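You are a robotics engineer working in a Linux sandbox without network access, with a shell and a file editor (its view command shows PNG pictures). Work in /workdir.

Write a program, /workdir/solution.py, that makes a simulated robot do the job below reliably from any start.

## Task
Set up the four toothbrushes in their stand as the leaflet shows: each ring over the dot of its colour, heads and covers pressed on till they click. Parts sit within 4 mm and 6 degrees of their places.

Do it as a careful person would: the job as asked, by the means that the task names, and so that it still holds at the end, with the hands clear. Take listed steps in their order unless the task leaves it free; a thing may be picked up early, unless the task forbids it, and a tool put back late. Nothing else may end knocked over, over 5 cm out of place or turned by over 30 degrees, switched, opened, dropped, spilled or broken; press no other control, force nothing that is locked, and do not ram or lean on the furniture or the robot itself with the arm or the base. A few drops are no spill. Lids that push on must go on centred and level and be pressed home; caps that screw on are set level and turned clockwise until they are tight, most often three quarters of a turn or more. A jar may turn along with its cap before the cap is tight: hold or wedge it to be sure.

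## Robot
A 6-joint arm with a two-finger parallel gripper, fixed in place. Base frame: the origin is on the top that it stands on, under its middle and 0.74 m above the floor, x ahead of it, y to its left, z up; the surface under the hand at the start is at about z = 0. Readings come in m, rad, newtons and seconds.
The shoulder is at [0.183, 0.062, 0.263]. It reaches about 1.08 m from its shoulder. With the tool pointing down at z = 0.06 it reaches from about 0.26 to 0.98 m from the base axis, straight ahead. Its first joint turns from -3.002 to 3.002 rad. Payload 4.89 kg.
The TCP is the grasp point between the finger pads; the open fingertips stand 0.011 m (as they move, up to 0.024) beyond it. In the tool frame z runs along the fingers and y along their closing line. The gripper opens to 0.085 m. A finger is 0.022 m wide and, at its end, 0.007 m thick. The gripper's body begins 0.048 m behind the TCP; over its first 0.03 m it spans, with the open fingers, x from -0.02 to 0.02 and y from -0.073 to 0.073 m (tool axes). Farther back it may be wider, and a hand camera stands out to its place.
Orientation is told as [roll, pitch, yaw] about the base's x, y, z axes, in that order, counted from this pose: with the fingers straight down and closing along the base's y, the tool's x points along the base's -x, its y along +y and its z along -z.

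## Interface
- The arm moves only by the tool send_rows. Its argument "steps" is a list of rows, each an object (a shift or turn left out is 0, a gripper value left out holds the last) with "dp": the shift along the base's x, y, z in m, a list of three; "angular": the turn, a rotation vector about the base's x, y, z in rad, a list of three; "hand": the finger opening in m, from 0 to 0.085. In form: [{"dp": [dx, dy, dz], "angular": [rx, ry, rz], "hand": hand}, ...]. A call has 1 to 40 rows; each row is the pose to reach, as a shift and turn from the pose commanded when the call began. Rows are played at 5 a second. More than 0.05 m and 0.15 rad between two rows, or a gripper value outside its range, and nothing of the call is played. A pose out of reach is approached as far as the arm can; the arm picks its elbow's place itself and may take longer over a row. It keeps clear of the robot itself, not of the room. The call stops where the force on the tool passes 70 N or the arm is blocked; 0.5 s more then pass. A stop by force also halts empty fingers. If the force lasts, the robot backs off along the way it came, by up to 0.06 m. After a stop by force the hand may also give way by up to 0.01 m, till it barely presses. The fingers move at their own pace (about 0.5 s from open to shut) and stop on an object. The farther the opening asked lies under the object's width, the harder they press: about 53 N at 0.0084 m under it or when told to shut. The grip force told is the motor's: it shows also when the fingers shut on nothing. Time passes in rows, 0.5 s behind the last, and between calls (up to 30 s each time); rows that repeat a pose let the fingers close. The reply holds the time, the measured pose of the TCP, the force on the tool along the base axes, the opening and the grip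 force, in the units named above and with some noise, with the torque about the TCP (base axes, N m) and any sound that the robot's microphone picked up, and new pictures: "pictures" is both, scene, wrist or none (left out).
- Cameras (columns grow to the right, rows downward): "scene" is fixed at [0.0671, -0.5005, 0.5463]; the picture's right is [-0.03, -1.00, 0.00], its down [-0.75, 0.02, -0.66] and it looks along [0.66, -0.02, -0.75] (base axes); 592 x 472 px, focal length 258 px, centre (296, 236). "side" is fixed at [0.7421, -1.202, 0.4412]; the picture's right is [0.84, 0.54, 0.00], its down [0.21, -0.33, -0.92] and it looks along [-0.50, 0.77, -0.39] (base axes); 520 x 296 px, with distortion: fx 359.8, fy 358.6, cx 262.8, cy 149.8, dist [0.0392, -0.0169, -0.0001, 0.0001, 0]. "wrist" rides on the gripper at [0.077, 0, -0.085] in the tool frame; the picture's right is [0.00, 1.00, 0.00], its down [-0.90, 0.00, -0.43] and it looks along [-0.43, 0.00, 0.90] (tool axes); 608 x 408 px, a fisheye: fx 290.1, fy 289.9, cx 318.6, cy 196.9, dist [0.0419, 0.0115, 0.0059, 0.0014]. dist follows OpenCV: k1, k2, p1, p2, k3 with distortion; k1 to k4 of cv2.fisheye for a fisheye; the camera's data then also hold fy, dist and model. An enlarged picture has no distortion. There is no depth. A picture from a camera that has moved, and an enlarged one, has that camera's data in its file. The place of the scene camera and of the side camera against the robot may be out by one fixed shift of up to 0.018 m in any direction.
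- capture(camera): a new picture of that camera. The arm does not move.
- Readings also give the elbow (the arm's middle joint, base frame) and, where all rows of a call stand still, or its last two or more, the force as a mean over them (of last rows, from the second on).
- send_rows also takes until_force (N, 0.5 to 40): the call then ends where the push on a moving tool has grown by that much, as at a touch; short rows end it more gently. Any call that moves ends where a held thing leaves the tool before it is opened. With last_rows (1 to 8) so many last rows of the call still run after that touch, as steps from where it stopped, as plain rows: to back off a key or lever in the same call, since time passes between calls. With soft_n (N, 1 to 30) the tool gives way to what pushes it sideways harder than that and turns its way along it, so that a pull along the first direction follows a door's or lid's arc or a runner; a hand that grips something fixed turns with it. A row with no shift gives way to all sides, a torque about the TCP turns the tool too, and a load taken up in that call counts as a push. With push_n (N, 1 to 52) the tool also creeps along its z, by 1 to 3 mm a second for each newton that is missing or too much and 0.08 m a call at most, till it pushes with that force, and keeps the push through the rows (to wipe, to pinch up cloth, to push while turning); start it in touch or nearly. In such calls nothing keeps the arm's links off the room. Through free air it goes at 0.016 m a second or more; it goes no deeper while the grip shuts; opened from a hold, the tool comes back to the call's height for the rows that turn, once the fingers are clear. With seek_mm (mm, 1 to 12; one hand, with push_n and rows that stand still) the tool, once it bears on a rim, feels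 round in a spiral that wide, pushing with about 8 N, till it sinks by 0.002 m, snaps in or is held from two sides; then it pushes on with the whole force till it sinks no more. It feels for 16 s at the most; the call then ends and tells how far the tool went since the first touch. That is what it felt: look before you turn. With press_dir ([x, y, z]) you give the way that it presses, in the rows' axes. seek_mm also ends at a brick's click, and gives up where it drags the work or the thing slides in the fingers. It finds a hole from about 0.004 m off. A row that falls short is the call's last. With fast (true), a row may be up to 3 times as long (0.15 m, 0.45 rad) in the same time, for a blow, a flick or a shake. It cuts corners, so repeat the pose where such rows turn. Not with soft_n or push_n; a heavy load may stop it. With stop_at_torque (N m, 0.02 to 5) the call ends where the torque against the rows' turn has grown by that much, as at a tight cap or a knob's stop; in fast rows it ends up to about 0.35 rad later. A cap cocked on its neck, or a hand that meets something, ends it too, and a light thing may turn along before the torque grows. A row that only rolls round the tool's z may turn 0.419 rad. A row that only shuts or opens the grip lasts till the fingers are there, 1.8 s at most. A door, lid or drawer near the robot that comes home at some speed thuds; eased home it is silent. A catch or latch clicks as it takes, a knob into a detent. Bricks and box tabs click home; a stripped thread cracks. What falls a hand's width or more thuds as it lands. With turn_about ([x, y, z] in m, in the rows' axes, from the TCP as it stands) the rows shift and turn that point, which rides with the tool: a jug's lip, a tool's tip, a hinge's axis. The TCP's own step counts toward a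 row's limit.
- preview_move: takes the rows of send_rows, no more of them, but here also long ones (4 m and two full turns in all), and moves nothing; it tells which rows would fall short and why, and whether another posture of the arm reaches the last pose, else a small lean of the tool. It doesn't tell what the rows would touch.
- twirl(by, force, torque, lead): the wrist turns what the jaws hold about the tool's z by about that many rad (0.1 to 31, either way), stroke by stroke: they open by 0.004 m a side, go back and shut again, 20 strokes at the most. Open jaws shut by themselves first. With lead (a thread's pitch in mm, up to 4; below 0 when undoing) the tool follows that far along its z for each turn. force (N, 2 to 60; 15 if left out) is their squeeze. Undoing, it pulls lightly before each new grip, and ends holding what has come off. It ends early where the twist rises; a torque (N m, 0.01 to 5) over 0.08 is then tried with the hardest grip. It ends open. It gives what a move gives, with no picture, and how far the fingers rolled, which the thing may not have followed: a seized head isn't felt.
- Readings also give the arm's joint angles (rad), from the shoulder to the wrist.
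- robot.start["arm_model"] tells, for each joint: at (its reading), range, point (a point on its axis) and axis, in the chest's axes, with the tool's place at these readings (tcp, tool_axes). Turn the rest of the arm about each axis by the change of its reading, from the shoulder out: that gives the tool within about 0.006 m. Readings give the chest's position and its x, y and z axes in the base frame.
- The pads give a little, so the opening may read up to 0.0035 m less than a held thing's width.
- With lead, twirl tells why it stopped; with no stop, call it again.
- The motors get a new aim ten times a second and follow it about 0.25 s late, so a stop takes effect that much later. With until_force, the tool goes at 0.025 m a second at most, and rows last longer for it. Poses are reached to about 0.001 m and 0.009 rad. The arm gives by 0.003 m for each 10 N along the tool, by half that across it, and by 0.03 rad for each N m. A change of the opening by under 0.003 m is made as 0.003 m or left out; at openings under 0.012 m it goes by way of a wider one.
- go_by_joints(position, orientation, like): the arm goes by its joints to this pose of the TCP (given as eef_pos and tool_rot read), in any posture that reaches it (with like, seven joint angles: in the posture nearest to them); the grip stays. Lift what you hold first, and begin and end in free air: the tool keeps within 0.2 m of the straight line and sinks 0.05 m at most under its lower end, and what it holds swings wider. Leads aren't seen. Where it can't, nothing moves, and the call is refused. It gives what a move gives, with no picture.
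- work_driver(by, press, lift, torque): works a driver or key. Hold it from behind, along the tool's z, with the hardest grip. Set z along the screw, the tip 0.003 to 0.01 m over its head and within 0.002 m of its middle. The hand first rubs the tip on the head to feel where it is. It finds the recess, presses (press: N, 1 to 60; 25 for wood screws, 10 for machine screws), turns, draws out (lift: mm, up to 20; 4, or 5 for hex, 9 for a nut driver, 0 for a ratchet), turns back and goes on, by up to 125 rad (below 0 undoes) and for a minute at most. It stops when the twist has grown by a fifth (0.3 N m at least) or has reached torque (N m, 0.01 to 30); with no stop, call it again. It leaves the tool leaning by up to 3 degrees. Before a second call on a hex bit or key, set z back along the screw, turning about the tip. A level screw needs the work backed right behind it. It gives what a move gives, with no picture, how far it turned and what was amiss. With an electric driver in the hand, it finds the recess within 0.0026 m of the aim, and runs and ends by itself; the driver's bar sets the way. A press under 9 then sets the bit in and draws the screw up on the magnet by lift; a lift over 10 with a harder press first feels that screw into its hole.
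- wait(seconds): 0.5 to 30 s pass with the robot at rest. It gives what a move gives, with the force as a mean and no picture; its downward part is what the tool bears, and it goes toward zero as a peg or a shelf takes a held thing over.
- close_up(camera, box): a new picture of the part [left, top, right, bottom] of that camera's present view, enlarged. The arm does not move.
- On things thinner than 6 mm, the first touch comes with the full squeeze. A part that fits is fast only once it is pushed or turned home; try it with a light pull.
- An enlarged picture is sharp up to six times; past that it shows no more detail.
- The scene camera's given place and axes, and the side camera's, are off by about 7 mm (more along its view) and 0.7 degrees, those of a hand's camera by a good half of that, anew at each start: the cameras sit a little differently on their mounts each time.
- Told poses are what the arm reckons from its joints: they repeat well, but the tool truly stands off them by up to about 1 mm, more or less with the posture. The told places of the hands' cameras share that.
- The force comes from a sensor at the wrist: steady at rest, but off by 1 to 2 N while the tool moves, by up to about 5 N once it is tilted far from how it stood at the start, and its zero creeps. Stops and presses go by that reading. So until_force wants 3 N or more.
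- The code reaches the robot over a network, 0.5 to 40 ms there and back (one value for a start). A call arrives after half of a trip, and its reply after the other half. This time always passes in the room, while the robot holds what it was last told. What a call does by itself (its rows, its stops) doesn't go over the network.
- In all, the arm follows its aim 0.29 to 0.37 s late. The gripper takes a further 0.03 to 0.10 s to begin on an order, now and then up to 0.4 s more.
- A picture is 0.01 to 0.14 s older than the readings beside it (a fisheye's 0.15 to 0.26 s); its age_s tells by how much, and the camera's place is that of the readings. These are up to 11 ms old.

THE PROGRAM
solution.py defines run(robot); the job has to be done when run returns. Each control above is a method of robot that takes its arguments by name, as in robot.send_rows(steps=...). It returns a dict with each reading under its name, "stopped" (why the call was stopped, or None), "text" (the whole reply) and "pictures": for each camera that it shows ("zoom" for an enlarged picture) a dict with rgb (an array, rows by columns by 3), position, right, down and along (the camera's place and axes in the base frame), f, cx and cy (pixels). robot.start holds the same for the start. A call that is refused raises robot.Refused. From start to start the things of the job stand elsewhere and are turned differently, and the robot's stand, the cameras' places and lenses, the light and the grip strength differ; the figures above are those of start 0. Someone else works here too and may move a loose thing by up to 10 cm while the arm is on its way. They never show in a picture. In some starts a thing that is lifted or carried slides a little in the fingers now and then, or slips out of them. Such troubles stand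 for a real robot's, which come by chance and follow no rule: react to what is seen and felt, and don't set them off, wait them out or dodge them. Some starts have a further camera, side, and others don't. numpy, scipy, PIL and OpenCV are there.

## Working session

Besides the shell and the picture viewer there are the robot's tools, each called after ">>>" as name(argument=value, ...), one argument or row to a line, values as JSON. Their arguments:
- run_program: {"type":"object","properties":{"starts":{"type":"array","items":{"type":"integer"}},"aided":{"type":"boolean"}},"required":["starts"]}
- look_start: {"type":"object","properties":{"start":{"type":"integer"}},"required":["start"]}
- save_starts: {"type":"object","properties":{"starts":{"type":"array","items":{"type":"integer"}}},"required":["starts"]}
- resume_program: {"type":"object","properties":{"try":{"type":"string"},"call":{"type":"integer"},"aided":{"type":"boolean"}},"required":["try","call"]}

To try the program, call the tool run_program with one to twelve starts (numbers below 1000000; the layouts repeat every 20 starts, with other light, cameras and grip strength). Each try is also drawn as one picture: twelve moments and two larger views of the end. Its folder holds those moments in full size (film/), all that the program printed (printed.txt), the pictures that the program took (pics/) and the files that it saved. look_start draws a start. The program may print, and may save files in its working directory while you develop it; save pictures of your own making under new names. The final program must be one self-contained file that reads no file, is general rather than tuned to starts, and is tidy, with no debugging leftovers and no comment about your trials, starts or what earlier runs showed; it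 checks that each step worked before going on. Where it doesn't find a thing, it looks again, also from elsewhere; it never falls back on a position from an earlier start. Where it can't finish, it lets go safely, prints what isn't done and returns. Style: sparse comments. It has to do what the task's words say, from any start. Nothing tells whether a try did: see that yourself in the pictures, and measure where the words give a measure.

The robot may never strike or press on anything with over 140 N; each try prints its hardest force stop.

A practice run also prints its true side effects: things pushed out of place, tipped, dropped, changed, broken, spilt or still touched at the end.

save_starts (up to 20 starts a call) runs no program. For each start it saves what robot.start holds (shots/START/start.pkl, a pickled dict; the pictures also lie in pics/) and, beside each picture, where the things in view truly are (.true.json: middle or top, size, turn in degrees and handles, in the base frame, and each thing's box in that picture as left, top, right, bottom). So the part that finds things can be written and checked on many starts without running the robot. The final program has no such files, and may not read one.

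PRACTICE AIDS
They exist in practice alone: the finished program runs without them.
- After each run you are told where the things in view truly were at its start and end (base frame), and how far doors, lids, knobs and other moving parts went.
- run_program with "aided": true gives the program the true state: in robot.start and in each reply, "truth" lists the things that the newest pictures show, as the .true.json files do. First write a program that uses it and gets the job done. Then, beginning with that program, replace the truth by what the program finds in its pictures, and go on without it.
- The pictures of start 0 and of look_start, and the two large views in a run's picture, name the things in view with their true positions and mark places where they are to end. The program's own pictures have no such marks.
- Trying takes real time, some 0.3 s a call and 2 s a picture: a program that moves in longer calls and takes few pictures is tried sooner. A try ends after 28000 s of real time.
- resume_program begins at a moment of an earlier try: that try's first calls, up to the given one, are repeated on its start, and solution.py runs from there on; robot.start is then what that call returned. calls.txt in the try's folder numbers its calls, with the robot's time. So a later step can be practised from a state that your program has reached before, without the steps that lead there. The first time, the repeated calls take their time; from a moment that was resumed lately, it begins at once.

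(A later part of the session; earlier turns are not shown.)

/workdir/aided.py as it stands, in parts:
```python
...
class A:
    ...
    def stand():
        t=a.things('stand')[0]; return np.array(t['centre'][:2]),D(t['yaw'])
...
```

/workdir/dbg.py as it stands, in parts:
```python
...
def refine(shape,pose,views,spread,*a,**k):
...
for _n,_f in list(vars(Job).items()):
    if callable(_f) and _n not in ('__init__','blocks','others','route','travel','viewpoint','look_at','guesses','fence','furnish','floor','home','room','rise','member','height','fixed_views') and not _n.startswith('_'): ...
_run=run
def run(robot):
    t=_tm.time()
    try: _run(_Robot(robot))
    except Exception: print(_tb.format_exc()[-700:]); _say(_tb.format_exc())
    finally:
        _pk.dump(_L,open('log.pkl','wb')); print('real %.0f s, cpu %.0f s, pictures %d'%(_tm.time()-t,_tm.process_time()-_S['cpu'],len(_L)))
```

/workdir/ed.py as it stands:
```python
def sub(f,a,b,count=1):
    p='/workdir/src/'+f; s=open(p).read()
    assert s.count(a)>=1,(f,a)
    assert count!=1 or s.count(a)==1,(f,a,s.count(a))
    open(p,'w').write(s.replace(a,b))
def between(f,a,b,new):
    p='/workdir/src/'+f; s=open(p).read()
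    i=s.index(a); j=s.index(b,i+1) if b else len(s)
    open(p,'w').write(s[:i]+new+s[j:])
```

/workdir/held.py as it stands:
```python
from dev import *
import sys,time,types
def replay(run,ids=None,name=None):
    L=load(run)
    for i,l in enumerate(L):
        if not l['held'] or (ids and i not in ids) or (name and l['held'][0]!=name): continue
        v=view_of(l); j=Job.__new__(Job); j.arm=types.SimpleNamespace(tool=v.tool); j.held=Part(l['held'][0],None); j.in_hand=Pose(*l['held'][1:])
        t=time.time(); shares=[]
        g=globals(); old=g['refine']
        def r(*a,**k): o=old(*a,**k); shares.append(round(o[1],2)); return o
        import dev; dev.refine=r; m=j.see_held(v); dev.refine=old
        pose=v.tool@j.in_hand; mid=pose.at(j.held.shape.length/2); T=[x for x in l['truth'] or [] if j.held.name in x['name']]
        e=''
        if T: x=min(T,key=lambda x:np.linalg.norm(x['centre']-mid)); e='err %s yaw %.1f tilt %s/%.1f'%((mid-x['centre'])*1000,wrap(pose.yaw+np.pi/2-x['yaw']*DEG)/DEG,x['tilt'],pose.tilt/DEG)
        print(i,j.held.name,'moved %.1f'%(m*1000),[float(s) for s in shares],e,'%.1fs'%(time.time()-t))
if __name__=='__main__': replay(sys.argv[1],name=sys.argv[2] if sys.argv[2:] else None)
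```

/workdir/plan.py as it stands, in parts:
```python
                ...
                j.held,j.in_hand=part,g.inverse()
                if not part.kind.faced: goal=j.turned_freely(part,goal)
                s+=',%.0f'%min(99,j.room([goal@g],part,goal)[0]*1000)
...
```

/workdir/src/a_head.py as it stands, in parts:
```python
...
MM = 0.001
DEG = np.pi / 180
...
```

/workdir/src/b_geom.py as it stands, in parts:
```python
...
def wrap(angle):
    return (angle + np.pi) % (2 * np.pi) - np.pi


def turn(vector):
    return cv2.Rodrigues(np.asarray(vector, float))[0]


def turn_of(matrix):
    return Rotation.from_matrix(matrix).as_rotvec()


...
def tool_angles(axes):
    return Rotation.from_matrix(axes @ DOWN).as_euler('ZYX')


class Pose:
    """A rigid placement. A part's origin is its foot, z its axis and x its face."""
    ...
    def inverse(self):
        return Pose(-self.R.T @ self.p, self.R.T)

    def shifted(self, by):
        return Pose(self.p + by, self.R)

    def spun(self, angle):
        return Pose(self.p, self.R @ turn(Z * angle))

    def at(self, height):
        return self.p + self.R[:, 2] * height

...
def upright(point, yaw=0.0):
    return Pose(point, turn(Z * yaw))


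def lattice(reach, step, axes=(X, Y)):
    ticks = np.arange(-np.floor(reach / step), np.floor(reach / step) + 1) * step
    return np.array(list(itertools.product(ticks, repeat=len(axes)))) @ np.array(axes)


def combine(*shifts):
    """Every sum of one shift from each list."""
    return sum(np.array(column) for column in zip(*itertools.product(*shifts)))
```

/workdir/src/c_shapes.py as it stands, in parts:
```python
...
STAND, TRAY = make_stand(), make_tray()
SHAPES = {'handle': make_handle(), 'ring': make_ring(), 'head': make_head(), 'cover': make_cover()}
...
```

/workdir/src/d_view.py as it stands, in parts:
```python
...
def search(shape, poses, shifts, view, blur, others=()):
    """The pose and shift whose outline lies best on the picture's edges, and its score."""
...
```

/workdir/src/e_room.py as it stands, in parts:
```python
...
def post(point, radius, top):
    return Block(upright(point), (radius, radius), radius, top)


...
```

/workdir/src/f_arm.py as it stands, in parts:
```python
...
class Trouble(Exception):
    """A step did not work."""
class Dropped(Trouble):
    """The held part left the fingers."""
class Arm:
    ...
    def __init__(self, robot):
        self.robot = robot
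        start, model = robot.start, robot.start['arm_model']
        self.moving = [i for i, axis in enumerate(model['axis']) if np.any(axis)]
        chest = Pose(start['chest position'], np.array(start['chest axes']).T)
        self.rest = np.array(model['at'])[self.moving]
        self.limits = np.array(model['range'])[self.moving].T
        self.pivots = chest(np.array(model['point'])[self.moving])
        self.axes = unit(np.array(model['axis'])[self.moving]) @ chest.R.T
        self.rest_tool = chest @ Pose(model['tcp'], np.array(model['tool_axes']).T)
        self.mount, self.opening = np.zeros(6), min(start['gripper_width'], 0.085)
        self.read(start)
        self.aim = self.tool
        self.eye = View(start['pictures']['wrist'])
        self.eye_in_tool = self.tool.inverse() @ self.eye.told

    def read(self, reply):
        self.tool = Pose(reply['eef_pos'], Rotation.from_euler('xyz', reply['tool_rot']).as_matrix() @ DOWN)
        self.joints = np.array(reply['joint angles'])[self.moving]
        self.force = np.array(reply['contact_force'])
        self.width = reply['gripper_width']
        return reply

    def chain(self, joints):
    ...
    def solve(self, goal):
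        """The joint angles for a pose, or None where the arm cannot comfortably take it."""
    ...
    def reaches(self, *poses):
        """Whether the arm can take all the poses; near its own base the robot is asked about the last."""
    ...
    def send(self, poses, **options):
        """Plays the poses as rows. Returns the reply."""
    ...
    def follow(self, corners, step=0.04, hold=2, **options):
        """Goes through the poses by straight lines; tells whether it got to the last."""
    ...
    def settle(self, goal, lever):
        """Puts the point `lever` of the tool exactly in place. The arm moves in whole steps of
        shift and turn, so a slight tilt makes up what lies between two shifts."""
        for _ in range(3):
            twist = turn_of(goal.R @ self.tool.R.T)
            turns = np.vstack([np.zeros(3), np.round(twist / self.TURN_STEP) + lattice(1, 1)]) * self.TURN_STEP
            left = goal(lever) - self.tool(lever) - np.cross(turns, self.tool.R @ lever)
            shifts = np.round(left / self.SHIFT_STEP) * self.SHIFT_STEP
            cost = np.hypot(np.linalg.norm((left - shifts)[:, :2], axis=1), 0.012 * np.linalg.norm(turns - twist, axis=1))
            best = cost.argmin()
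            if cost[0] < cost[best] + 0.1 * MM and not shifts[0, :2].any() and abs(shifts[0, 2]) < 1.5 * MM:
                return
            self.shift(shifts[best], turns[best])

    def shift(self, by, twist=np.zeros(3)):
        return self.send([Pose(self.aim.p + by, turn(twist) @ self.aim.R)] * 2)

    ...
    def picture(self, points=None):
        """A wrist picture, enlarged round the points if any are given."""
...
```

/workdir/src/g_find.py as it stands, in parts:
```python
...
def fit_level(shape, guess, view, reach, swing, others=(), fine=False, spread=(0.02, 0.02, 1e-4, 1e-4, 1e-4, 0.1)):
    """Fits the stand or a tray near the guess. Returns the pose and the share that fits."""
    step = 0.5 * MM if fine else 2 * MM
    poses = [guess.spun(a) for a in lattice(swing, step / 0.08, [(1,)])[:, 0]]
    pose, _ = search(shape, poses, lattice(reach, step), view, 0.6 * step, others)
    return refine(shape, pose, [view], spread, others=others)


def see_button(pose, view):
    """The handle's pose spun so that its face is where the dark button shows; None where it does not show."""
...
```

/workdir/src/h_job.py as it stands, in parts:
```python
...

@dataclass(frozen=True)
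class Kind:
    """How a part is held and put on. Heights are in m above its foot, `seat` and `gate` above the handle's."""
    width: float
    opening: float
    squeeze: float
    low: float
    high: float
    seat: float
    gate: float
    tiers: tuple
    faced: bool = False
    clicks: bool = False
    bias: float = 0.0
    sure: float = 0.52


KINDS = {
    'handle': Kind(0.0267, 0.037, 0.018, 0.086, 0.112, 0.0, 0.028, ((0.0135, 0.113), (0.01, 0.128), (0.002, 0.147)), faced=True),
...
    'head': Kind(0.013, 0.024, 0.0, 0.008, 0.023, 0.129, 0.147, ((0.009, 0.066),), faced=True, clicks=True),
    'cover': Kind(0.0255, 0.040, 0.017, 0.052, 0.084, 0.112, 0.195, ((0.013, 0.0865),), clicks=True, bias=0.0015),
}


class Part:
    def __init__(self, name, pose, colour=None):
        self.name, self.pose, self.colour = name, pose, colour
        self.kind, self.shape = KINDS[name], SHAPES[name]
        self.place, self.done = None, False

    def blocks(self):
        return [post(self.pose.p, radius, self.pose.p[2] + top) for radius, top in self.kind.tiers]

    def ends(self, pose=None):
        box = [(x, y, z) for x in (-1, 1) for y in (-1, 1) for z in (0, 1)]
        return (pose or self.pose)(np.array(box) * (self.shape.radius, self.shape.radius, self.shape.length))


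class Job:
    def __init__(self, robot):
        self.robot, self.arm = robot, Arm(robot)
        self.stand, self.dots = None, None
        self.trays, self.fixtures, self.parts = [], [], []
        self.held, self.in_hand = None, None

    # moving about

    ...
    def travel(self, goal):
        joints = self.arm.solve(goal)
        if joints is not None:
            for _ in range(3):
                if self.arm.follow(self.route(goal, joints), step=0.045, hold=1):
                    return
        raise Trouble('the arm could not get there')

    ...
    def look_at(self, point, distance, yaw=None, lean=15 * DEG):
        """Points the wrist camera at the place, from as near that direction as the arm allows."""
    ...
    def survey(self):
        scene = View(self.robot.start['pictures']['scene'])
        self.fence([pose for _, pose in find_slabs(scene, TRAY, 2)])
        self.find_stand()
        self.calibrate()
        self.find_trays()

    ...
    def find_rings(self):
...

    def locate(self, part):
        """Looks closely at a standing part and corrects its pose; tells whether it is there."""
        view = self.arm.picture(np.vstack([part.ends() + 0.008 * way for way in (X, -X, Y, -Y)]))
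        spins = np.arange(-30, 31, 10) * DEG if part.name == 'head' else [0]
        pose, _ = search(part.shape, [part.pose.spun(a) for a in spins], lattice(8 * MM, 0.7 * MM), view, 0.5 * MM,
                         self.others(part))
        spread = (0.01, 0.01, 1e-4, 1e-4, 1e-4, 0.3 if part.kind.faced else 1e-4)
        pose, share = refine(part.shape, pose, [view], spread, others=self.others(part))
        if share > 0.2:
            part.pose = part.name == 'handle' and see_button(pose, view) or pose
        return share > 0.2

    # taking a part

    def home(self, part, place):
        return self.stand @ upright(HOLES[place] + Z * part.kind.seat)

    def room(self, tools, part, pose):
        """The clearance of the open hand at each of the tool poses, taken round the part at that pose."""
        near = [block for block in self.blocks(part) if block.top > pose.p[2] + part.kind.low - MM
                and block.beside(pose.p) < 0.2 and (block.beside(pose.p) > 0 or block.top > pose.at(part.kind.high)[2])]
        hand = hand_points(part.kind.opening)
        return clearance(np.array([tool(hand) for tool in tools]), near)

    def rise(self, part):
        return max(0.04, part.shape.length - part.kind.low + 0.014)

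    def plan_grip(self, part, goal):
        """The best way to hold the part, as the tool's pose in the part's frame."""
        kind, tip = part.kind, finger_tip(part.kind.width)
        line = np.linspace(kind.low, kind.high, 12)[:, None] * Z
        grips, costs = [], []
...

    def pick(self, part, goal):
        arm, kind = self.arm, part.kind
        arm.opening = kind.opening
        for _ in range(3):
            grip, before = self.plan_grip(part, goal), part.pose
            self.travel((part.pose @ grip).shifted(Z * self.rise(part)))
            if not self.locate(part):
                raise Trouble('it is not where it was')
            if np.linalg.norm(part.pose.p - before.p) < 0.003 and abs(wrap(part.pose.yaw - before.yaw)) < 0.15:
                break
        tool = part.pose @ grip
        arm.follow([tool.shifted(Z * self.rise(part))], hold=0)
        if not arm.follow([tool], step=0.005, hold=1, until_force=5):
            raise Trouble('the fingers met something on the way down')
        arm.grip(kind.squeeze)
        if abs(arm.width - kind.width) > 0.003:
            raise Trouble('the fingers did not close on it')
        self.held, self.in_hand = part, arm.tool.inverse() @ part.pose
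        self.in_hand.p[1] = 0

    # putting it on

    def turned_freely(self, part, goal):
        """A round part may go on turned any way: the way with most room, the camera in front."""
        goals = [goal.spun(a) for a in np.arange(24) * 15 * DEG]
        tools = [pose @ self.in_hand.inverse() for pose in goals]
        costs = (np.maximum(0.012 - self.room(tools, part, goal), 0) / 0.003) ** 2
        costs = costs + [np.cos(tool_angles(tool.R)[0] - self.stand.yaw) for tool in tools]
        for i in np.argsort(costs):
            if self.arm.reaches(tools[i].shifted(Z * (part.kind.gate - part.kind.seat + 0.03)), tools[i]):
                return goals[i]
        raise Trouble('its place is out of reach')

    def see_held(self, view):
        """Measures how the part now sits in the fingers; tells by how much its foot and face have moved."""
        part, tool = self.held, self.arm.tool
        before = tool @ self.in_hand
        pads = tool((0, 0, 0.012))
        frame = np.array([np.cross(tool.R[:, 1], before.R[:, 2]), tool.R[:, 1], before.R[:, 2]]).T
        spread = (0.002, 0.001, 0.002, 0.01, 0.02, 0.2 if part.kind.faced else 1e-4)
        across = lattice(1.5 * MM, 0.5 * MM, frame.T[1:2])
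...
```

```bash
cd /workdir && python3 - <<'E'
from ed import *
# arm
sub('f_arm.py','''        self.mount, self.opening = np.zeros(6), min(start['gripper_width'], 0.085)
''','''        self.mount, self.opening, self.clicks = np.zeros(6), min(start['gripper_width'], 0.085), 0
''')
sub('f_arm.py','''        self.width = reply['gripper_width']
''','''        self.width = reply['gripper_width']
        self.clicks += any(word in str(reply.get('heard')) for word in ('snap', 'click'))
''')
sub('f_arm.py','''        for _ in range(3):
            twist = turn_of(goal.R @ self.tool.R.T)''','''        for gain in (1, 0.75, 0.75):
            twist = turn_of(goal.R @ self.tool.R.T)''')
sub('f_arm.py','self.shift(shifts[best], turns[best])','self.shift(gain * shifts[best], gain * turns[best])')
between('h_job.py','@dataclass','class Job','''@dataclass(frozen=True)
class Kind:
    """How a part is held and put on. Heights are in m above its foot, `seat` and `gate` above the handle's."""
    width: float
    opening: float
    squeeze: float
    low: float
    high: float
    seat: float
    gate: float
    tiers: tuple
    good_fit: float = 0.52
    faced: bool = False
    clicks: bool = False
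    bias: float = 0.0


KINDS = {
    'handle': Kind(0.0267, 0.037, 0.018, 0.086, 0.112, 0.0, 0.028, ((0.0136, 0.113), (0.01, 0.128), (0.002, 0.147)), faced=True),
    'ring': Kind(0.0184, 0.028, 0.012, 0.0012, 0.009, 0.118, 0.127, ((0.0094, 0.009),)),
    'head': Kind(0.013, 0.024, 0.0, 0.008, 0.023, 0.127, 0.147, ((0.009, 0.066),), faced=True, clicks=True),
    'cover': Kind(0.0255, 0.040, 0.017, 0.052, 0.084, 0.112, 0.193, ((0.013, 0.086),), 0.36, clicks=True, bias=0.0015),
}


class Part:
    """`pose` is None while the part is lost; `place` is the hole that it stands in or over."""

    def __init__(self, name, pose, colour=None):
        self.name, self.pose, self.colour = name, pose, colour
        self.kind, self.shape = KINDS[name], SHAPES[name]
        self.place, self.fast = None, False

    def blocks(self):
        return [post(self.pose.p, radius, self.pose.p[2] + top) for radius, top in self.kind.tiers]

    def ends(self, pose=None):
        box = [(x, y, z) for x in (-1, 1) for y in (-1, 1) for z in (0, 1)]
        return (pose or self.pose)(np.array(box) * (self.shape.radius, self.shape.radius, self.shape.length))


''')
between('h_job.py','    def locate','    # taking a part','''    def locate(self, part):
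        """Looks closely at a standing part and corrects its pose; tells whether it is there."""
        view = self.arm.picture(np.vstack([part.ends() + 0.008 * way for way in (X, -X, Y, -Y)]))
        others, fits = self.others(part), []
        spread = (0.01, 0.01, 1e-4, 0.003, 0.003, 0.3 if part.kind.faced else 1e-4)
        for spins in ([0], np.arange(-180, 180, 8) * DEG) if part.name == 'head' else ([0],):
            pose, _ = search(part.shape, [part.pose.spun(a) for a in spins], lattice(8 * MM, 0.7 * MM), view, 0.5 * MM, others)
            fits.append(refine(part.shape, self.best_spin(part, pose, view), [view], spread, others=others))
            if fits[-1][1] > part.kind.good_fit:
                break
        pose, share = max(fits, key=lambda fit: fit[1])
        if share < 0.65 * part.kind.good_fit:
            return False
        pose = part.name == 'handle' and see_button(pose, view) or pose
        part.pose = upright(pose.p, pose.yaw)
        return True

    def best_spin(self, part, pose, view, swing=16 * DEG):
        if part.name != 'head':
            return pose
        poses = [pose.spun(a) for a in lattice(swing, 4 * DEG, [(1,)])[:, 0]]
        return search(part.shape, poses, lattice(MM, 0.5 * MM, np.eye(3)), view, 0.3 * MM)[0]

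    def confirm(self, part):
        """Makes sure that the part stands where it should, if need be from another side."""
        if not self.locate(part):
            self.look_at(part.pose.at(part.shape.length / 2), 0.2, tool_angles(self.arm.tool.R)[0] + 1, -5 * DEG)
            if not self.locate(part):
                raise Trouble('it is not where it was')

''')
between('h_job.py','    def pick','ZZZ' if 0 else None,'''    def pick(self, part, goal):
        arm, kind = self.arm, part.kind
        for _ in range(3):
            grip, before = self.plan_grip(part, goal), part.pose
            arm.opening = kind.opening
            self.travel((part.pose @ grip).shifted(Z * self.rise(part)))
            self.confirm(part)
            if arm.opening == kind.opening and apart(part.pose, before) < 0.003:
                break
        tool, arm.opening = part.pose @ grip, kind.opening
        self.travel(tool.shifted(Z * self.rise(part)))
        if not arm.follow([tool], step=0.005, hold=1, until_force=5):
            raise Trouble('the fingers met something on the way down')
        arm.grip(kind.squeeze)
        if abs(arm.width - kind.width) > 0.003:
            raise Trouble('the fingers did not close on it')
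        self.held, self.in_hand = part, arm.tool.inverse() @ part.pose
        self.in_hand.p[1] = 0

    # putting it on

    def best_turn(self, part, goal):
        """The goal, turned as little as the hand needs; a round part goes on with the camera in front."""
        spins = np.arange(-18, 18) * 10 * DEG
        tools = [goal.spun(a) @ self.in_hand.inverse() for a in spins]
        room = self.room(tools, part, goal)
        if part.kind.faced:
            costs = np.abs(spins) + 10 * (room < 2 * MM)
        else:
            costs = (np.maximum(0.012 - room, 0) / 0.003) ** 2 + [np.cos(tool_angles(tool.R)[0] - self.stand.yaw) for tool in tools]
        for i in np.argsort(costs):
            if self.arm.reaches(tools[i].shifted(Z * (part.kind.gate - part.kind.seat + 0.03)), tools[i]):
                return spins[i]
        raise Trouble('its place is out of reach')

    def see_held(self, view):
        """Measures how the part now sits in the fingers; tells by how much it has moved, if that shows."""
        part, tool = self.held, self.arm.tool
        before = tool @ self.in_hand
        pads = tool((0, 0, 0.012))
        frame = np.array([np.cross(tool.R[:, 1], before.R[:, 2]), tool.R[:, 1], before.R[:, 2]]).T
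        spread = (0.002, 0.001, 0.002, 0.01, 0.02, 0.2 if part.kind.faced else 1e-4)
        across = lattice(1.5 * MM, 0.5 * MM, frame.T[1:2])
        fits = []
        for tilt, reach, slide in ((0, 2, 0), (0, 4, 14), (3, 3, 8), (-3, 3, 8), (7, 3, 8), (-7, 3, 8), (12, 3, 8), (-12, 3, 8)):
            R = turn(tool.R[:, 1] * tilt * DEG)
            shifts = combine(across, lattice(reach * MM, 0.6 * MM, frame.T[:1]), lattice(slide * MM, 2 * MM, frame.T[2:]))
            pose, _ = search(part.shape, [Pose(pads + R @ (before.p - pads), R @ before.R)], shifts, view, 0.5 * MM)
            fits.append(refine(part.shape, self.best_spin(part, pose, view, 48 * DEG), [view], spread, frame=frame))
            if fits[-1][1] > part.kind.good_fit:
                break
        pose, share = max(fits, key=lambda fit: fit[1])
        if share < 0.65 * part.kind.good_fit:
            return None
        pose = part.name == 'handle' and see_button(pose, view) or pose
        self.in_hand = tool.inverse() @ pose
        return apart(pose, before)

    def member(self, name, place):
        return next((part for part in self.parts if part.name == name and part.place == place), None)

    def see_target(self, part, place, view):
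        """Where the part's way in truly is, as a shift from where it should be."""
        if part.name == 'handle':
            pose, share = fit_level(STAND, self.stand, view, 0.006, 1.5 * DEG, self.others())
            if share < 0.4:
                raise Trouble('the stand is not where it was')
            return (pose(HOLES[place]) - self.stand(HOLES[place])) * (1, 1, 0)
        below = self.member('head' if part.name == 'cover' else 'handle', place)
        others = self.others(below)
        pose, _ = search(below.shape, [below.pose], lattice(4 * MM, 0.5 * MM), view, 0.4 * MM, others)
        pose, share = refine(below.shape, pose, [view], (0.002, 0.002, 1e-4, 0.003, 0.003, 0.05), others=others)
        if share < 0.6 * below.kind.good_fit:
            raise Trouble('the brush is not where it was')
        return (pose.at(part.kind.gate - below.kind.seat) - self.stand(HOLES[place])) * (1, 1, 0)

    def carry(self, part, place):
        """Brings the part over its place and measures both. Returns the pose that it is to take."""
        arm, kind, home = self.arm, part.kind, self.home(part, place)
        goal = home.spun(self.best_turn(part, home))
        for higher in (0, 0.006, 0.012, 0.003):
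            self.travel(goal.shifted(Z * (kind.gate - kind.seat + 0.028 + higher)) @ self.in_hand.inverse())
            if arm.width < kind.width - 0.004:
                raise Dropped('the fingers are empty')
            below = self.stand(DOTS[place]) if part.name == 'handle' else part.ends(goal.shifted(-0.015 * Z))
            view = arm.picture(np.vstack([part.ends(arm.tool @ self.in_hand), below]))
            moved = self.see_held(view)
            off = self.see_target(part, place, view)
            if moved is not None and moved < 0.003:
                break
            if kind.faced:
                goal = home.spun(self.best_turn(part, home))
        return goal.shifted(off)

    def height(self, goal):
        return (self.arm.tool @ self.in_hand).p[2] - goal.p[2]

    def enter(self, part, goal):
        """Lowers the part through its way in; tells whether it went. A cover keeps off the bristles at first."""
        arm, kind = self.arm, part.kind
        bias = self.stand.R[:, 0] * kind.bias
        above = goal.shifted(bias + Z * (kind.gate - kind.seat + 2 * MM)) @ self.in_hand.inverse()
        arm.follow([above], step=0.02, hold=1)
        arm.settle(above, self.in_hand.p)
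        free = arm.force[2]
        arm.shift(-6 * MM * Z)
        if arm.force[2] - free < 3:
            last = 0.009 if kind.clicks else -0.004
            arm.follow([arm.tool.shifted(Z * (last - self.height(goal)) - bias)], step=0.003, hold=1, until_force=5)
            if self.height(goal) < max(last, -0.002) + 0.0045:
                return True
        arm.follow([above], step=0.02, hold=0)
        return False

    def put(self, part, place):
        """Where the part meets an edge, the robot looks again and feels round for the way in."""
        circle = np.array([(np.cos(a), np.sin(a), 0) for a in np.arange(6) * np.pi / 3]) * MM
        part.place = None
        for offsets in ([0], [0, *circle], [0, *2 * circle]):
            goal = self.carry(part, place)
            if any(self.enter(part, goal.shifted(off)) for off in offsets):
                part.place = place
                return
        raise Trouble('it would not go in')

    def twist(self, angle):
        """Turns the held part about its axis, as far towards that angle as the hand can follow."""
        part, held = self.held, self.arm.tool @ self.in_hand
        tools = [held.spun(a) @ self.in_hand.inverse() for a in np.linspace(0, angle, int(abs(angle) / 0.1) + 2)[1:]]
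        free = [room > MM and self.arm.solve(tool) is not None for tool, room in zip(tools, self.room(tools, part, held))]
        tools = tools[:(free + [False]).index(False)]
        if tools:
            self.arm.follow(tools, hold=1)

    def face(self, part):
        """Turns the part on its place to face the front; tells whether it does."""
        for _ in range(3):
            seen = self.see_held(self.arm.picture(part.ends(self.arm.tool @ self.in_hand))) is not None
            angle = wrap(self.stand.yaw - (self.arm.tool @ self.in_hand).yaw)
            if abs(angle) > DEG:
                self.twist(angle)
            if abs(angle) < 3 * DEG:
                return True
        return False

    def press(self, part):
        arm, home = self.arm, self.home(part, part.place)
        free, clicks = arm.force[2], arm.clicks
        while arm.force[2] - free < (10 if arm.clicks > clicks else 52) and self.height(home) > -0.007:
            arm.shift(-4 * MM * Z)
        part.fast = arm.clicks > clicks
        arm.send([Pose([*arm.aim.p[:2], arm.tool.p[2]], arm.aim.R)] * 2)

    def release(self, part):
        arm, held = self.arm, self.arm.tool @ self.in_hand
        part.pose = upright(held.p, held.yaw)
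        if part.place is not None and (part.fast or not part.kind.clicks):
            part.pose.p[2] = self.home(part, part.place).p[2]
        self.held = None
        arm.grip(part.kind.opening)
        arm.follow([arm.tool.shifted(Z * self.rise(part))], step=0.02, hold=1)

    def sits_right(self, part):
        home = self.home(part, part.place)
        turned = part.kind.faced and abs(wrap(part.pose.yaw - home.yaw)) > 3 * DEG
        return np.linalg.norm(part.pose.p - home.p) < 3 * MM and not turned and part.fast == part.kind.clicks

    def choose(self, name, place):
        colour = list(self.dots)[place]
        free = [part for part in self.parts if part.name == name and part.place is None and part.colour in (None, colour)]
        return self.held or self.member(name, place) or min(free, key=lambda part: np.linalg.norm(part.pose.p - self.stand.p))

    def install(self, name, place):
        for _ in range(3):
            part = self.choose(name, place)
            if not self.held:
                self.pick(part, self.home(part, place))
            if part.place is None or name == 'ring':
                self.put(part, place)
            if (not part.kind.faced or self.face(part)) and part.kind.clicks and not part.fast:
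                self.press(part)
            self.release(part)
            self.confirm(part)
            if self.sits_right(part):
                return
        raise Trouble('it does not sit right')

    def work(self):
        self.survey()
        for name in KINDS:
            if name == 'ring':
                self.find_rings()
            for place in range(len(HOLES)):
                self.install(name, place)


def run(robot):
    Job(robot).work()
''')
sub('b_geom.py','def lattice','''def apart(a, b):
    """How far two poses differ, a turn counting as the way of a point 3 cm out."""
    return np.linalg.norm(a.p - b.p) + 0.03 * np.linalg.norm(turn_of(a.R @ b.R.T))


def lattice''')
sub('h_job.py','''        joints = self.arm.solve(goal)
        if joints is not None:
''','''        joints = self.arm.solve(goal)
        if joints is not None:
            if apart(goal, self.arm.tool) < 0.006 and self.arm.follow([goal], hold=0):
                return
''')
s=open('dbg.py').read()
s=s.replace("'height','fixed_views')","'height','fixed_views','best_spin','choose')")
s=s.replace("except Exception: print(_tb.format_exc()[-700:])","except Exception: print(_tb.format_exc()[-200:])")
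open('dbg.py','w').write(s)
s=open('plan.py').read().replace("goal=j.turned_freely(part,goal)","goal=goal.spun(j.best_turn(part,goal))"); open('plan.py','w').write(s)
E
python3 plan.py 0; python3 held.py 017 head; python3 build.py dbg.py && python3 -c "import solution"
```

```text
0 H0:180/0/0 r7,99 H1:180/0/0 r8,8 H2:180/0/0 r7,7 H3:180/0/3 r28,8 r0:180/0/0 r36,4 r1:135/0/6 r14,4 r2:180/0/0 r11,4 r3:180/0/6 r5,4 h0:180/0/0 r7,24 h1:180/0/0 r7,7 h2:180/0/0 r7,7 h3:180/0/0 r14,7 c0:-135/0/0 r16,13 c1:-135/0/0 r16,16 c2:150/0/-6 r11,14 c3:180/-12/0 r99,18
40 head moved 3.2 [0.63] err [-0.25  0.39  0.07] yaw 0.1 tilt 0/0.3 0.3s
41 head moved 5.5 [0.45, 0.66] err [ 0.3  -1.28 -1.56] yaw -0.1 tilt 3/2.2 0.6s
42 head moved 8.1 [0.46, 0.63] err [-0.16  0.23 -0.64] yaw -0.6 tilt 3/0.3 0.7s
45 head moved 2.3 [0.69] err [0.32 0.48 0.67] yaw -0.1 tilt 0/0.2 0.3s
46 head moved 5.7 [0.44, 0.44, 0.68] err [ 0.37 -0.19 -0.32] yaw 0.1 tilt 3/3.0 0.9s
```

>>> run_program(
  starts=[0,1],
  aided=true,
)

```text
start 0: the program ran to its end; ended at 222 s after 126 calls; force stops 0; side effects: none; picture: runs/019_start0/film.png
truly, at the start (base frame, m): toothbrush stand middle [0.351, -0.481, 0.018], turned -157.0 degrees; toothbrush handle middle [0.247, -0.88, 0.078], turned 90.0 degrees; blue marker ring middle [0.409, -0.815, 0.004], turned 111.0 degrees; toothbrush handle middle [0.247, -0.82, 0.078], turned 90.0 degrees; pink marker ring middle [0.323, -0.88, 0.008], turned 90.0 degrees; toothbrush handle middle [0.247, -0.76, 0.078], turned 90.0 degrees; green marker ring middle [0.323, -0.7, 0.008], turned 90.0 degrees; toothbrush handle middle [0.247, -0.7, 0.078], turned 90.0 degrees; orange marker ring middle [0.348, -0.815, 0.008], turned -17.0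 degrees; sonic brush head middle [0.324, -0.3, 0.037], turned 90.0 degrees; travel cover middle [0.247, -0.3, 0.047], turned 90.0 degrees; sonic brush head middle [0.324, -0.24, 0.037], turned 90.0 degrees; travel cover middle [0.247, -0.24, 0.047], turned 90.0 degrees; sonic brush head middle [0.324, -0.18, 0.037], turned 90.0 degrees; travel cover middle [0.247, -0.18, 0.047], turned 90.0 degrees; sonic brush head middle [0.324, -0.12, 0.037], turned 90.0 degrees
truly, at the end (base frame, m): toothbrush stand middle [0.351, -0.481, 0.018], turned -157.0 degrees; toothbrush handle middle [0.268, -0.515, 0.082], turned -158.0 degrees; blue marker ring middle [0.434, -0.446, 0.13], turned -107.0 degrees; toothbrush handle middle [0.324, -0.492, 0.082], turned -157.0 degrees; pink marker ring middle [0.379, -0.47, 0.13], turned 103.0 degrees; toothbrush handle middle [0.379, -0.469, 0.082], turned -157.0 degrees; green marker ring middle [0.324, -0.492, 0.13], turned 122.0 degrees; toothbrush handle middle [0.434, -0.446, 0.082], turned -157.0 degrees; orange marker ring middle [0.318, -0.732, 0.008], turned -18.0 degrees; sonic brush head middle [0.324, -0.3, 0.037], turned 90.0 degrees; travel cover middle [0.247, -0.3, 0.047], turned 90.0 degrees; sonic brush head middle [0.324, -0.24, 0.037], turned 90.0 degrees; travel cover middle [0.247, -0.24, 0.047], turned 90.0 degrees; sonic brush head middle [0.324, -0.18, 0.037], turned 90.0 degrees; travel cover middle [0.247, -0.18, 0.047], turned 90.0 degrees; sonic brush head middle [0.324, -0.12, 0.037], turned 90.0 degrees
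~~~~~^^^^^^
  File "solution.py", line 1280, in g
    out=f(s,*a,**k)
  File "solution.py", line 981, in confirm
    raise Trouble('it is not where it was')
<run_path>.Trouble: it is not where it was

real 220 s, cpu 12 s, pictures 38

start 1: the program ran to its end; ended at 28 s after 22 calls; force stops 0; side effects: none; picture: runs/019_start1/film.png
truly, at the start (base frame, m): toothbrush stand middle [0.238, -0.542, 0.018], turned 73.0 degrees; toothbrush handle middle [0.197, -0.93, 0.078], turned 90.0 degrees; blue marker ring middle [0.243, -0.785, 0.008], turned -2.0 degrees; toothbrush handle middle [0.197, -0.87, 0.078], turned 90.0 degrees; pink marker ring middle [0.273, -0.93, 0.008], turned 90.0 degrees; toothbrush handle middle [0.197, -0.81, 0.078], turned 90.0 degrees; green marker ring middle [0.273, -0.75, 0.008], turned 90.0 degrees; toothbrush handle middle [0.197, -0.75, 0.078], turned 90.0 degrees; orange marker ring middle [0.339, -0.781, 0.004], turned -108.0 degrees; sonic brush head middle [0.268, -0.352, 0.037], turned 84.0 degrees; travel cover middle [0.191, -0.343, 0.047], turned 84.0 degrees; sonic brush head middle [0.274, -0.292, 0.037], turned 84.0 degrees; travel cover middle [0.198, -0.284, 0.047], turned 84.0 degrees; sonic brush head middle [0.281, -0.232, 0.037], turned 84.0 degrees; travel cover middle [0.204, -0.224, 0.047], turned 84.0 degrees; sonic brush head middle [0.287, -0.173, 0.037], turned 84.0 degrees
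truly, at the end (base frame, m): toothbrush stand middle [0.238, -0.542, 0.018], turned 73.0 degrees; toothbrush handle middle [0.197, -0.93, 0.078], turned 90.0 degrees; blue marker ring middle [0.243, -0.785, 0.008], turned -2.0 degrees; toothbrush handle middle [0.197, -0.87, 0.078], turned 90.0 degrees; pink marker ring middle [0.273, -0.93, 0.008], turned 90.0 degrees; toothbrush handle middle [0.197, -0.81, 0.078], turned 90.0 degrees; green marker ring middle [0.273, -0.75, 0.008], turned 90.0 degrees; toothbrush handle middle [0.197, -0.75, 0.078], turned 90.0 degrees; orange marker ring middle [0.339, -0.781, 0.004], turned -108.0 degrees; sonic brush head middle [0.268, -0.352, 0.037], turned 84.0 degrees; travel cover middle [0.191, -0.343, 0.047], turned 84.0 degrees; sonic brush head middle [0.274, -0.292, 0.037], turned 84.0 degrees; travel cover middle [0.198, -0.284, 0.047], turned 84.0 degrees; sonic brush head middle [0.281, -0.232, 0.037], turned 84.0 degrees; travel cover middle [0.204, -0.224, 0.047], turned 84.0 degrees; sonic brush head middle [0.287, -0.173, 0.037], turned 84.0 degrees
at
    return self.travel(goal)
           ~~~~~~~~~~~^^^^^^
  File "solution.py", line 824, in travel
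    raise Trouble('the arm could not get there')
<run_path>.Trouble: the arm could not get there

real 28 s, cpu 6 s, pictures 8
```

```bash
cd /workdir && wc -l src/*.py && cat src/a_head.py src/b_geom.py src/c_shapes.py
```

```text
   14 src/a_head.py
   78 src/b_geom.py
  102 src/c_shapes.py
  209 src/d_view.py
   56 src/e_room.py
  144 src/f_arm.py
  111 src/g_find.py
  508 src/h_job.py
 1222 total
"""Sets up four toothbrushes in their stand: handles, rings, heads, covers."""
import itertools
from dataclasses import dataclass

import cv2
import numpy as np
from scipy.interpolate import interp1d
from scipy.optimize import least_squares
from scipy.spatial.transform import Rotation

MM = 0.001
DEG = np.pi / 180
X, Y, Z = np.eye(3)
DOWN = np.diag([-1.0, 1.0, -1.0])


# ---------------------------------------------------------------- geometry

def unit(v):
    return v / np.maximum(np.linalg.norm(v, axis=-1, keepdims=True), 1e-12)


def wrap(angle):
    return (angle + np.pi) % (2 * np.pi) - np.pi


def turn(vector):
    return cv2.Rodrigues(np.asarray(vector, float))[0]


def turn_of(matrix):
    return Rotation.from_matrix(matrix).as_rotvec()


def tool_axes(yaw, lean=0.0, roll=0.0):
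    return turn(Z * yaw) @ turn(Y * lean) @ turn(X * roll) @ DOWN


def tool_angles(axes):
    return Rotation.from_matrix(axes @ DOWN).as_euler('ZYX')


class Pose:
    """A rigid placement. A part's origin is its foot, z its axis and x its face."""

    def __init__(self, p=(0, 0, 0), R=np.eye(3)):
        self.p, self.R = np.array(p, float), R

    def __call__(self, points):
        return np.asarray(points) @ self.R.T + self.p

    def __matmul__(self, other):
        return Pose(self(other.p), self.R @ other.R)

    def inverse(self):
        return Pose(-self.R.T @ self.p, self.R.T)

    def shifted(self, by):
        return Pose(self.p + by, self.R)

    def spun(self, angle):
        return Pose(self.p, self.R @ turn(Z * angle))

    def at(self, height):
        return self.p + self.R[:, 2] * height

    @property
    def yaw(self):
        return np.arctan2(self.R[1, 0], self.R[0, 0])

    @property
    def tilt(self):
        return np.arccos(np.clip(self.R[2, 2], -1, 1))


def upright(point, yaw=0.0):
    return Pose(point, turn(Z * yaw))


def apart(a, b):
    """How far two poses differ, a turn counting as the way of a point 3 cm out."""
    return np.linalg.norm(a.p - b.p) + 0.03 * np.linalg.norm(turn_of(a.R @ b.R.T))


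def lattice(reach, step, axes=(X, Y)):
    ticks = np.arange(-np.floor(reach / step), np.floor(reach / step) + 1) * step
    return np.array(list(itertools.product(ticks, repeat=len(axes)))) @ np.array(axes)


def combine(*shifts):
    """Every sum of one shift from each list."""
    return sum(np.array(column) for column in zip(*itertools.product(*shifts)))


# ---------------------------------------------------------------- the parts (mm)

# The stand and the trays face along x, like the parts in them.
HOLES = np.array([(0, y, 8) for y in (-90, -30, 30, 90)]) * MM
DOTS = HOLES[:, None] + np.array([(31.5, 0, 28.5), (-31.5, 0, 28.5)]) * MM
SIDE_DOTS = HOLES[:, None] + np.array([(38, 0, 10), (-38, 0, 10)]) * MM
STAND_HALF, TRAY_HALF = np.array([38, 125]) * MM, np.array([75, 125]) * MM
TRAY_FLOOR, TRAY_RIM, TRAY_WALL, CUP_TOP = np.array([4.4, 11.6, 2.4, 24]) * MM
BACK_ROW, FRONT_ROW = (np.array([(x, y, 4.4) for y in (-90, -30, 30, 90)]) * MM for x in (-38, 38))
COLOURS = {'blue': (75, 135, 210), 'pink': (230, 135, 170), 'green': (90, 180, 95), 'orange': (240, 135, 45)}


class Shape:
    """Round pieces (foot, axis, length, r0, r1, bore), circles and lines, in a thing's frame."""

    def __init__(self, length, radius, clear=False):
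        self.length, self.radius, self.clear = length * MM, radius * MM, clear
        self.pieces, self.circles, self.lines = [], [], []

    def piece(self, z0, z1, r0, r1=None, bore=0.0, foot=(0, 0, 0), axis=Z):
        r1 = r0 if r1 is None else r1
        self.pieces.append(((foot + axis * z0) * MM, axis, (z1 - z0) * MM, r0 * MM, r1 * MM, bore * MM))

    def circle(self, z, r, foot=(0, 0, 0), axis=Z, weight=1.0):
        self.circles.append(((foot + axis * z) * MM, axis, r * MM, weight))

    def rectangle(self, z, half, corner):
        for a, b, side in ((0, 1, 1), (0, 1, -1), (1, 0, 1), (1, 0, -1)):
            ends = np.full((2, 3), float(z))
            ends[:, a], ends[:, b] = (corner - half[a], half[a] - corner), side * half[b]
            self.lines.append(ends * MM)


def make_stand():
    s = Shape(36.5, 0, clear=True)
    for dot in DOTS.reshape(-1, 3):
        s.circle(0, 4.6, dot / MM)
    return s


def make_tray():
    s = Shape(11.6, 0, clear=True)
    s.rectangle(11.6, TRAY_HALF / MM, 16)
    s.rectangle(11.6, (TRAY_HALF - TRAY_WALL) / MM, 16)
    return s


def make_handle():
    s = Shape(147, 13.6)
    for piece in ((0, 83, 13.6), (83, 112, 13.6, 13), (112, 117, 10.2), (117, 118, 10.2, 9.2),
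                  (118, 126, 5.5), (126, 127, 5.5, 4.5), (127, 146.2, 2), (146.2, 147, 2, 1.35)):
        s.piece(*piece)
    for z, r in ((112, 13), (117, 10.2), (118, 9.2), (126, 5.5), (127, 4.5)):
        s.circle(z, r)
    s.circle(146.2, 2, weight=3)
    s.circle(147, 1.35, weight=3)
    return s


def make_ring():
    s = Shape(8.3, 9.35)
    s.piece(0, 8.3, 9.35, bore=5.95)
    for z, r in itertools.product((0, 8.3), (5.95, 9.35)):
        s.circle(z, r)
    return s


def make_head():
    s = Shape(65.5, 6.6)
    for piece in ((0, 23, 6.6), (23, 30, 6.6, 5.35), (30, 37, 5.35, 4.3), (37, 43.5, 4.3, 3.4), (43.5, 54, 3.4)):
        s.piece(*piece)
    s.circle(0, 6.6, weight=3)
    disc = np.array([0, 0, 58.6])
    s.piece(-2.7, 1.95, 6.5, foot=disc, axis=X)
    s.circle(-2.7, 6.5, disc, X, weight=1.5)
    s.circle(1.95, 6.5, disc, X, weight=1.5)
    for count, r in ((11, 4.37), (5, 1.82)):
        for a in np.arange(count) * 2 * np.pi / count:
            foot = disc + r * np.array([0, np.cos(a), np.sin(a)])
            s.piece(1.95, 7.9, 1.0, foot=foot, axis=X)
            s.circle(7.9, 1.0, foot, X, weight=0.5)
    return s


def make_cover():
    s = Shape(86, 13, clear=True)
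    s.piece(0, 84.5, 13)
    s.piece(0, 82.4, 10.6)
    for z, r, weight in ((0, 13, 1), (0, 10.6, 1), (82.4, 10.6, 1), (84.5, 12.6, 2)):
        s.circle(z, r, weight=weight)
    return s


STAND, TRAY = make_stand(), make_tray()
SHAPES = {'handle': make_handle(), 'ring': make_ring(), 'head': make_head(), 'cover': make_cover()}


def finger_tip(opening):
    """How far the fingertips stand beyond the TCP."""
    return np.sqrt((57.5 * MM) ** 2 - (opening / 2 - 5.5 * MM) ** 2) - 33 * MM
```

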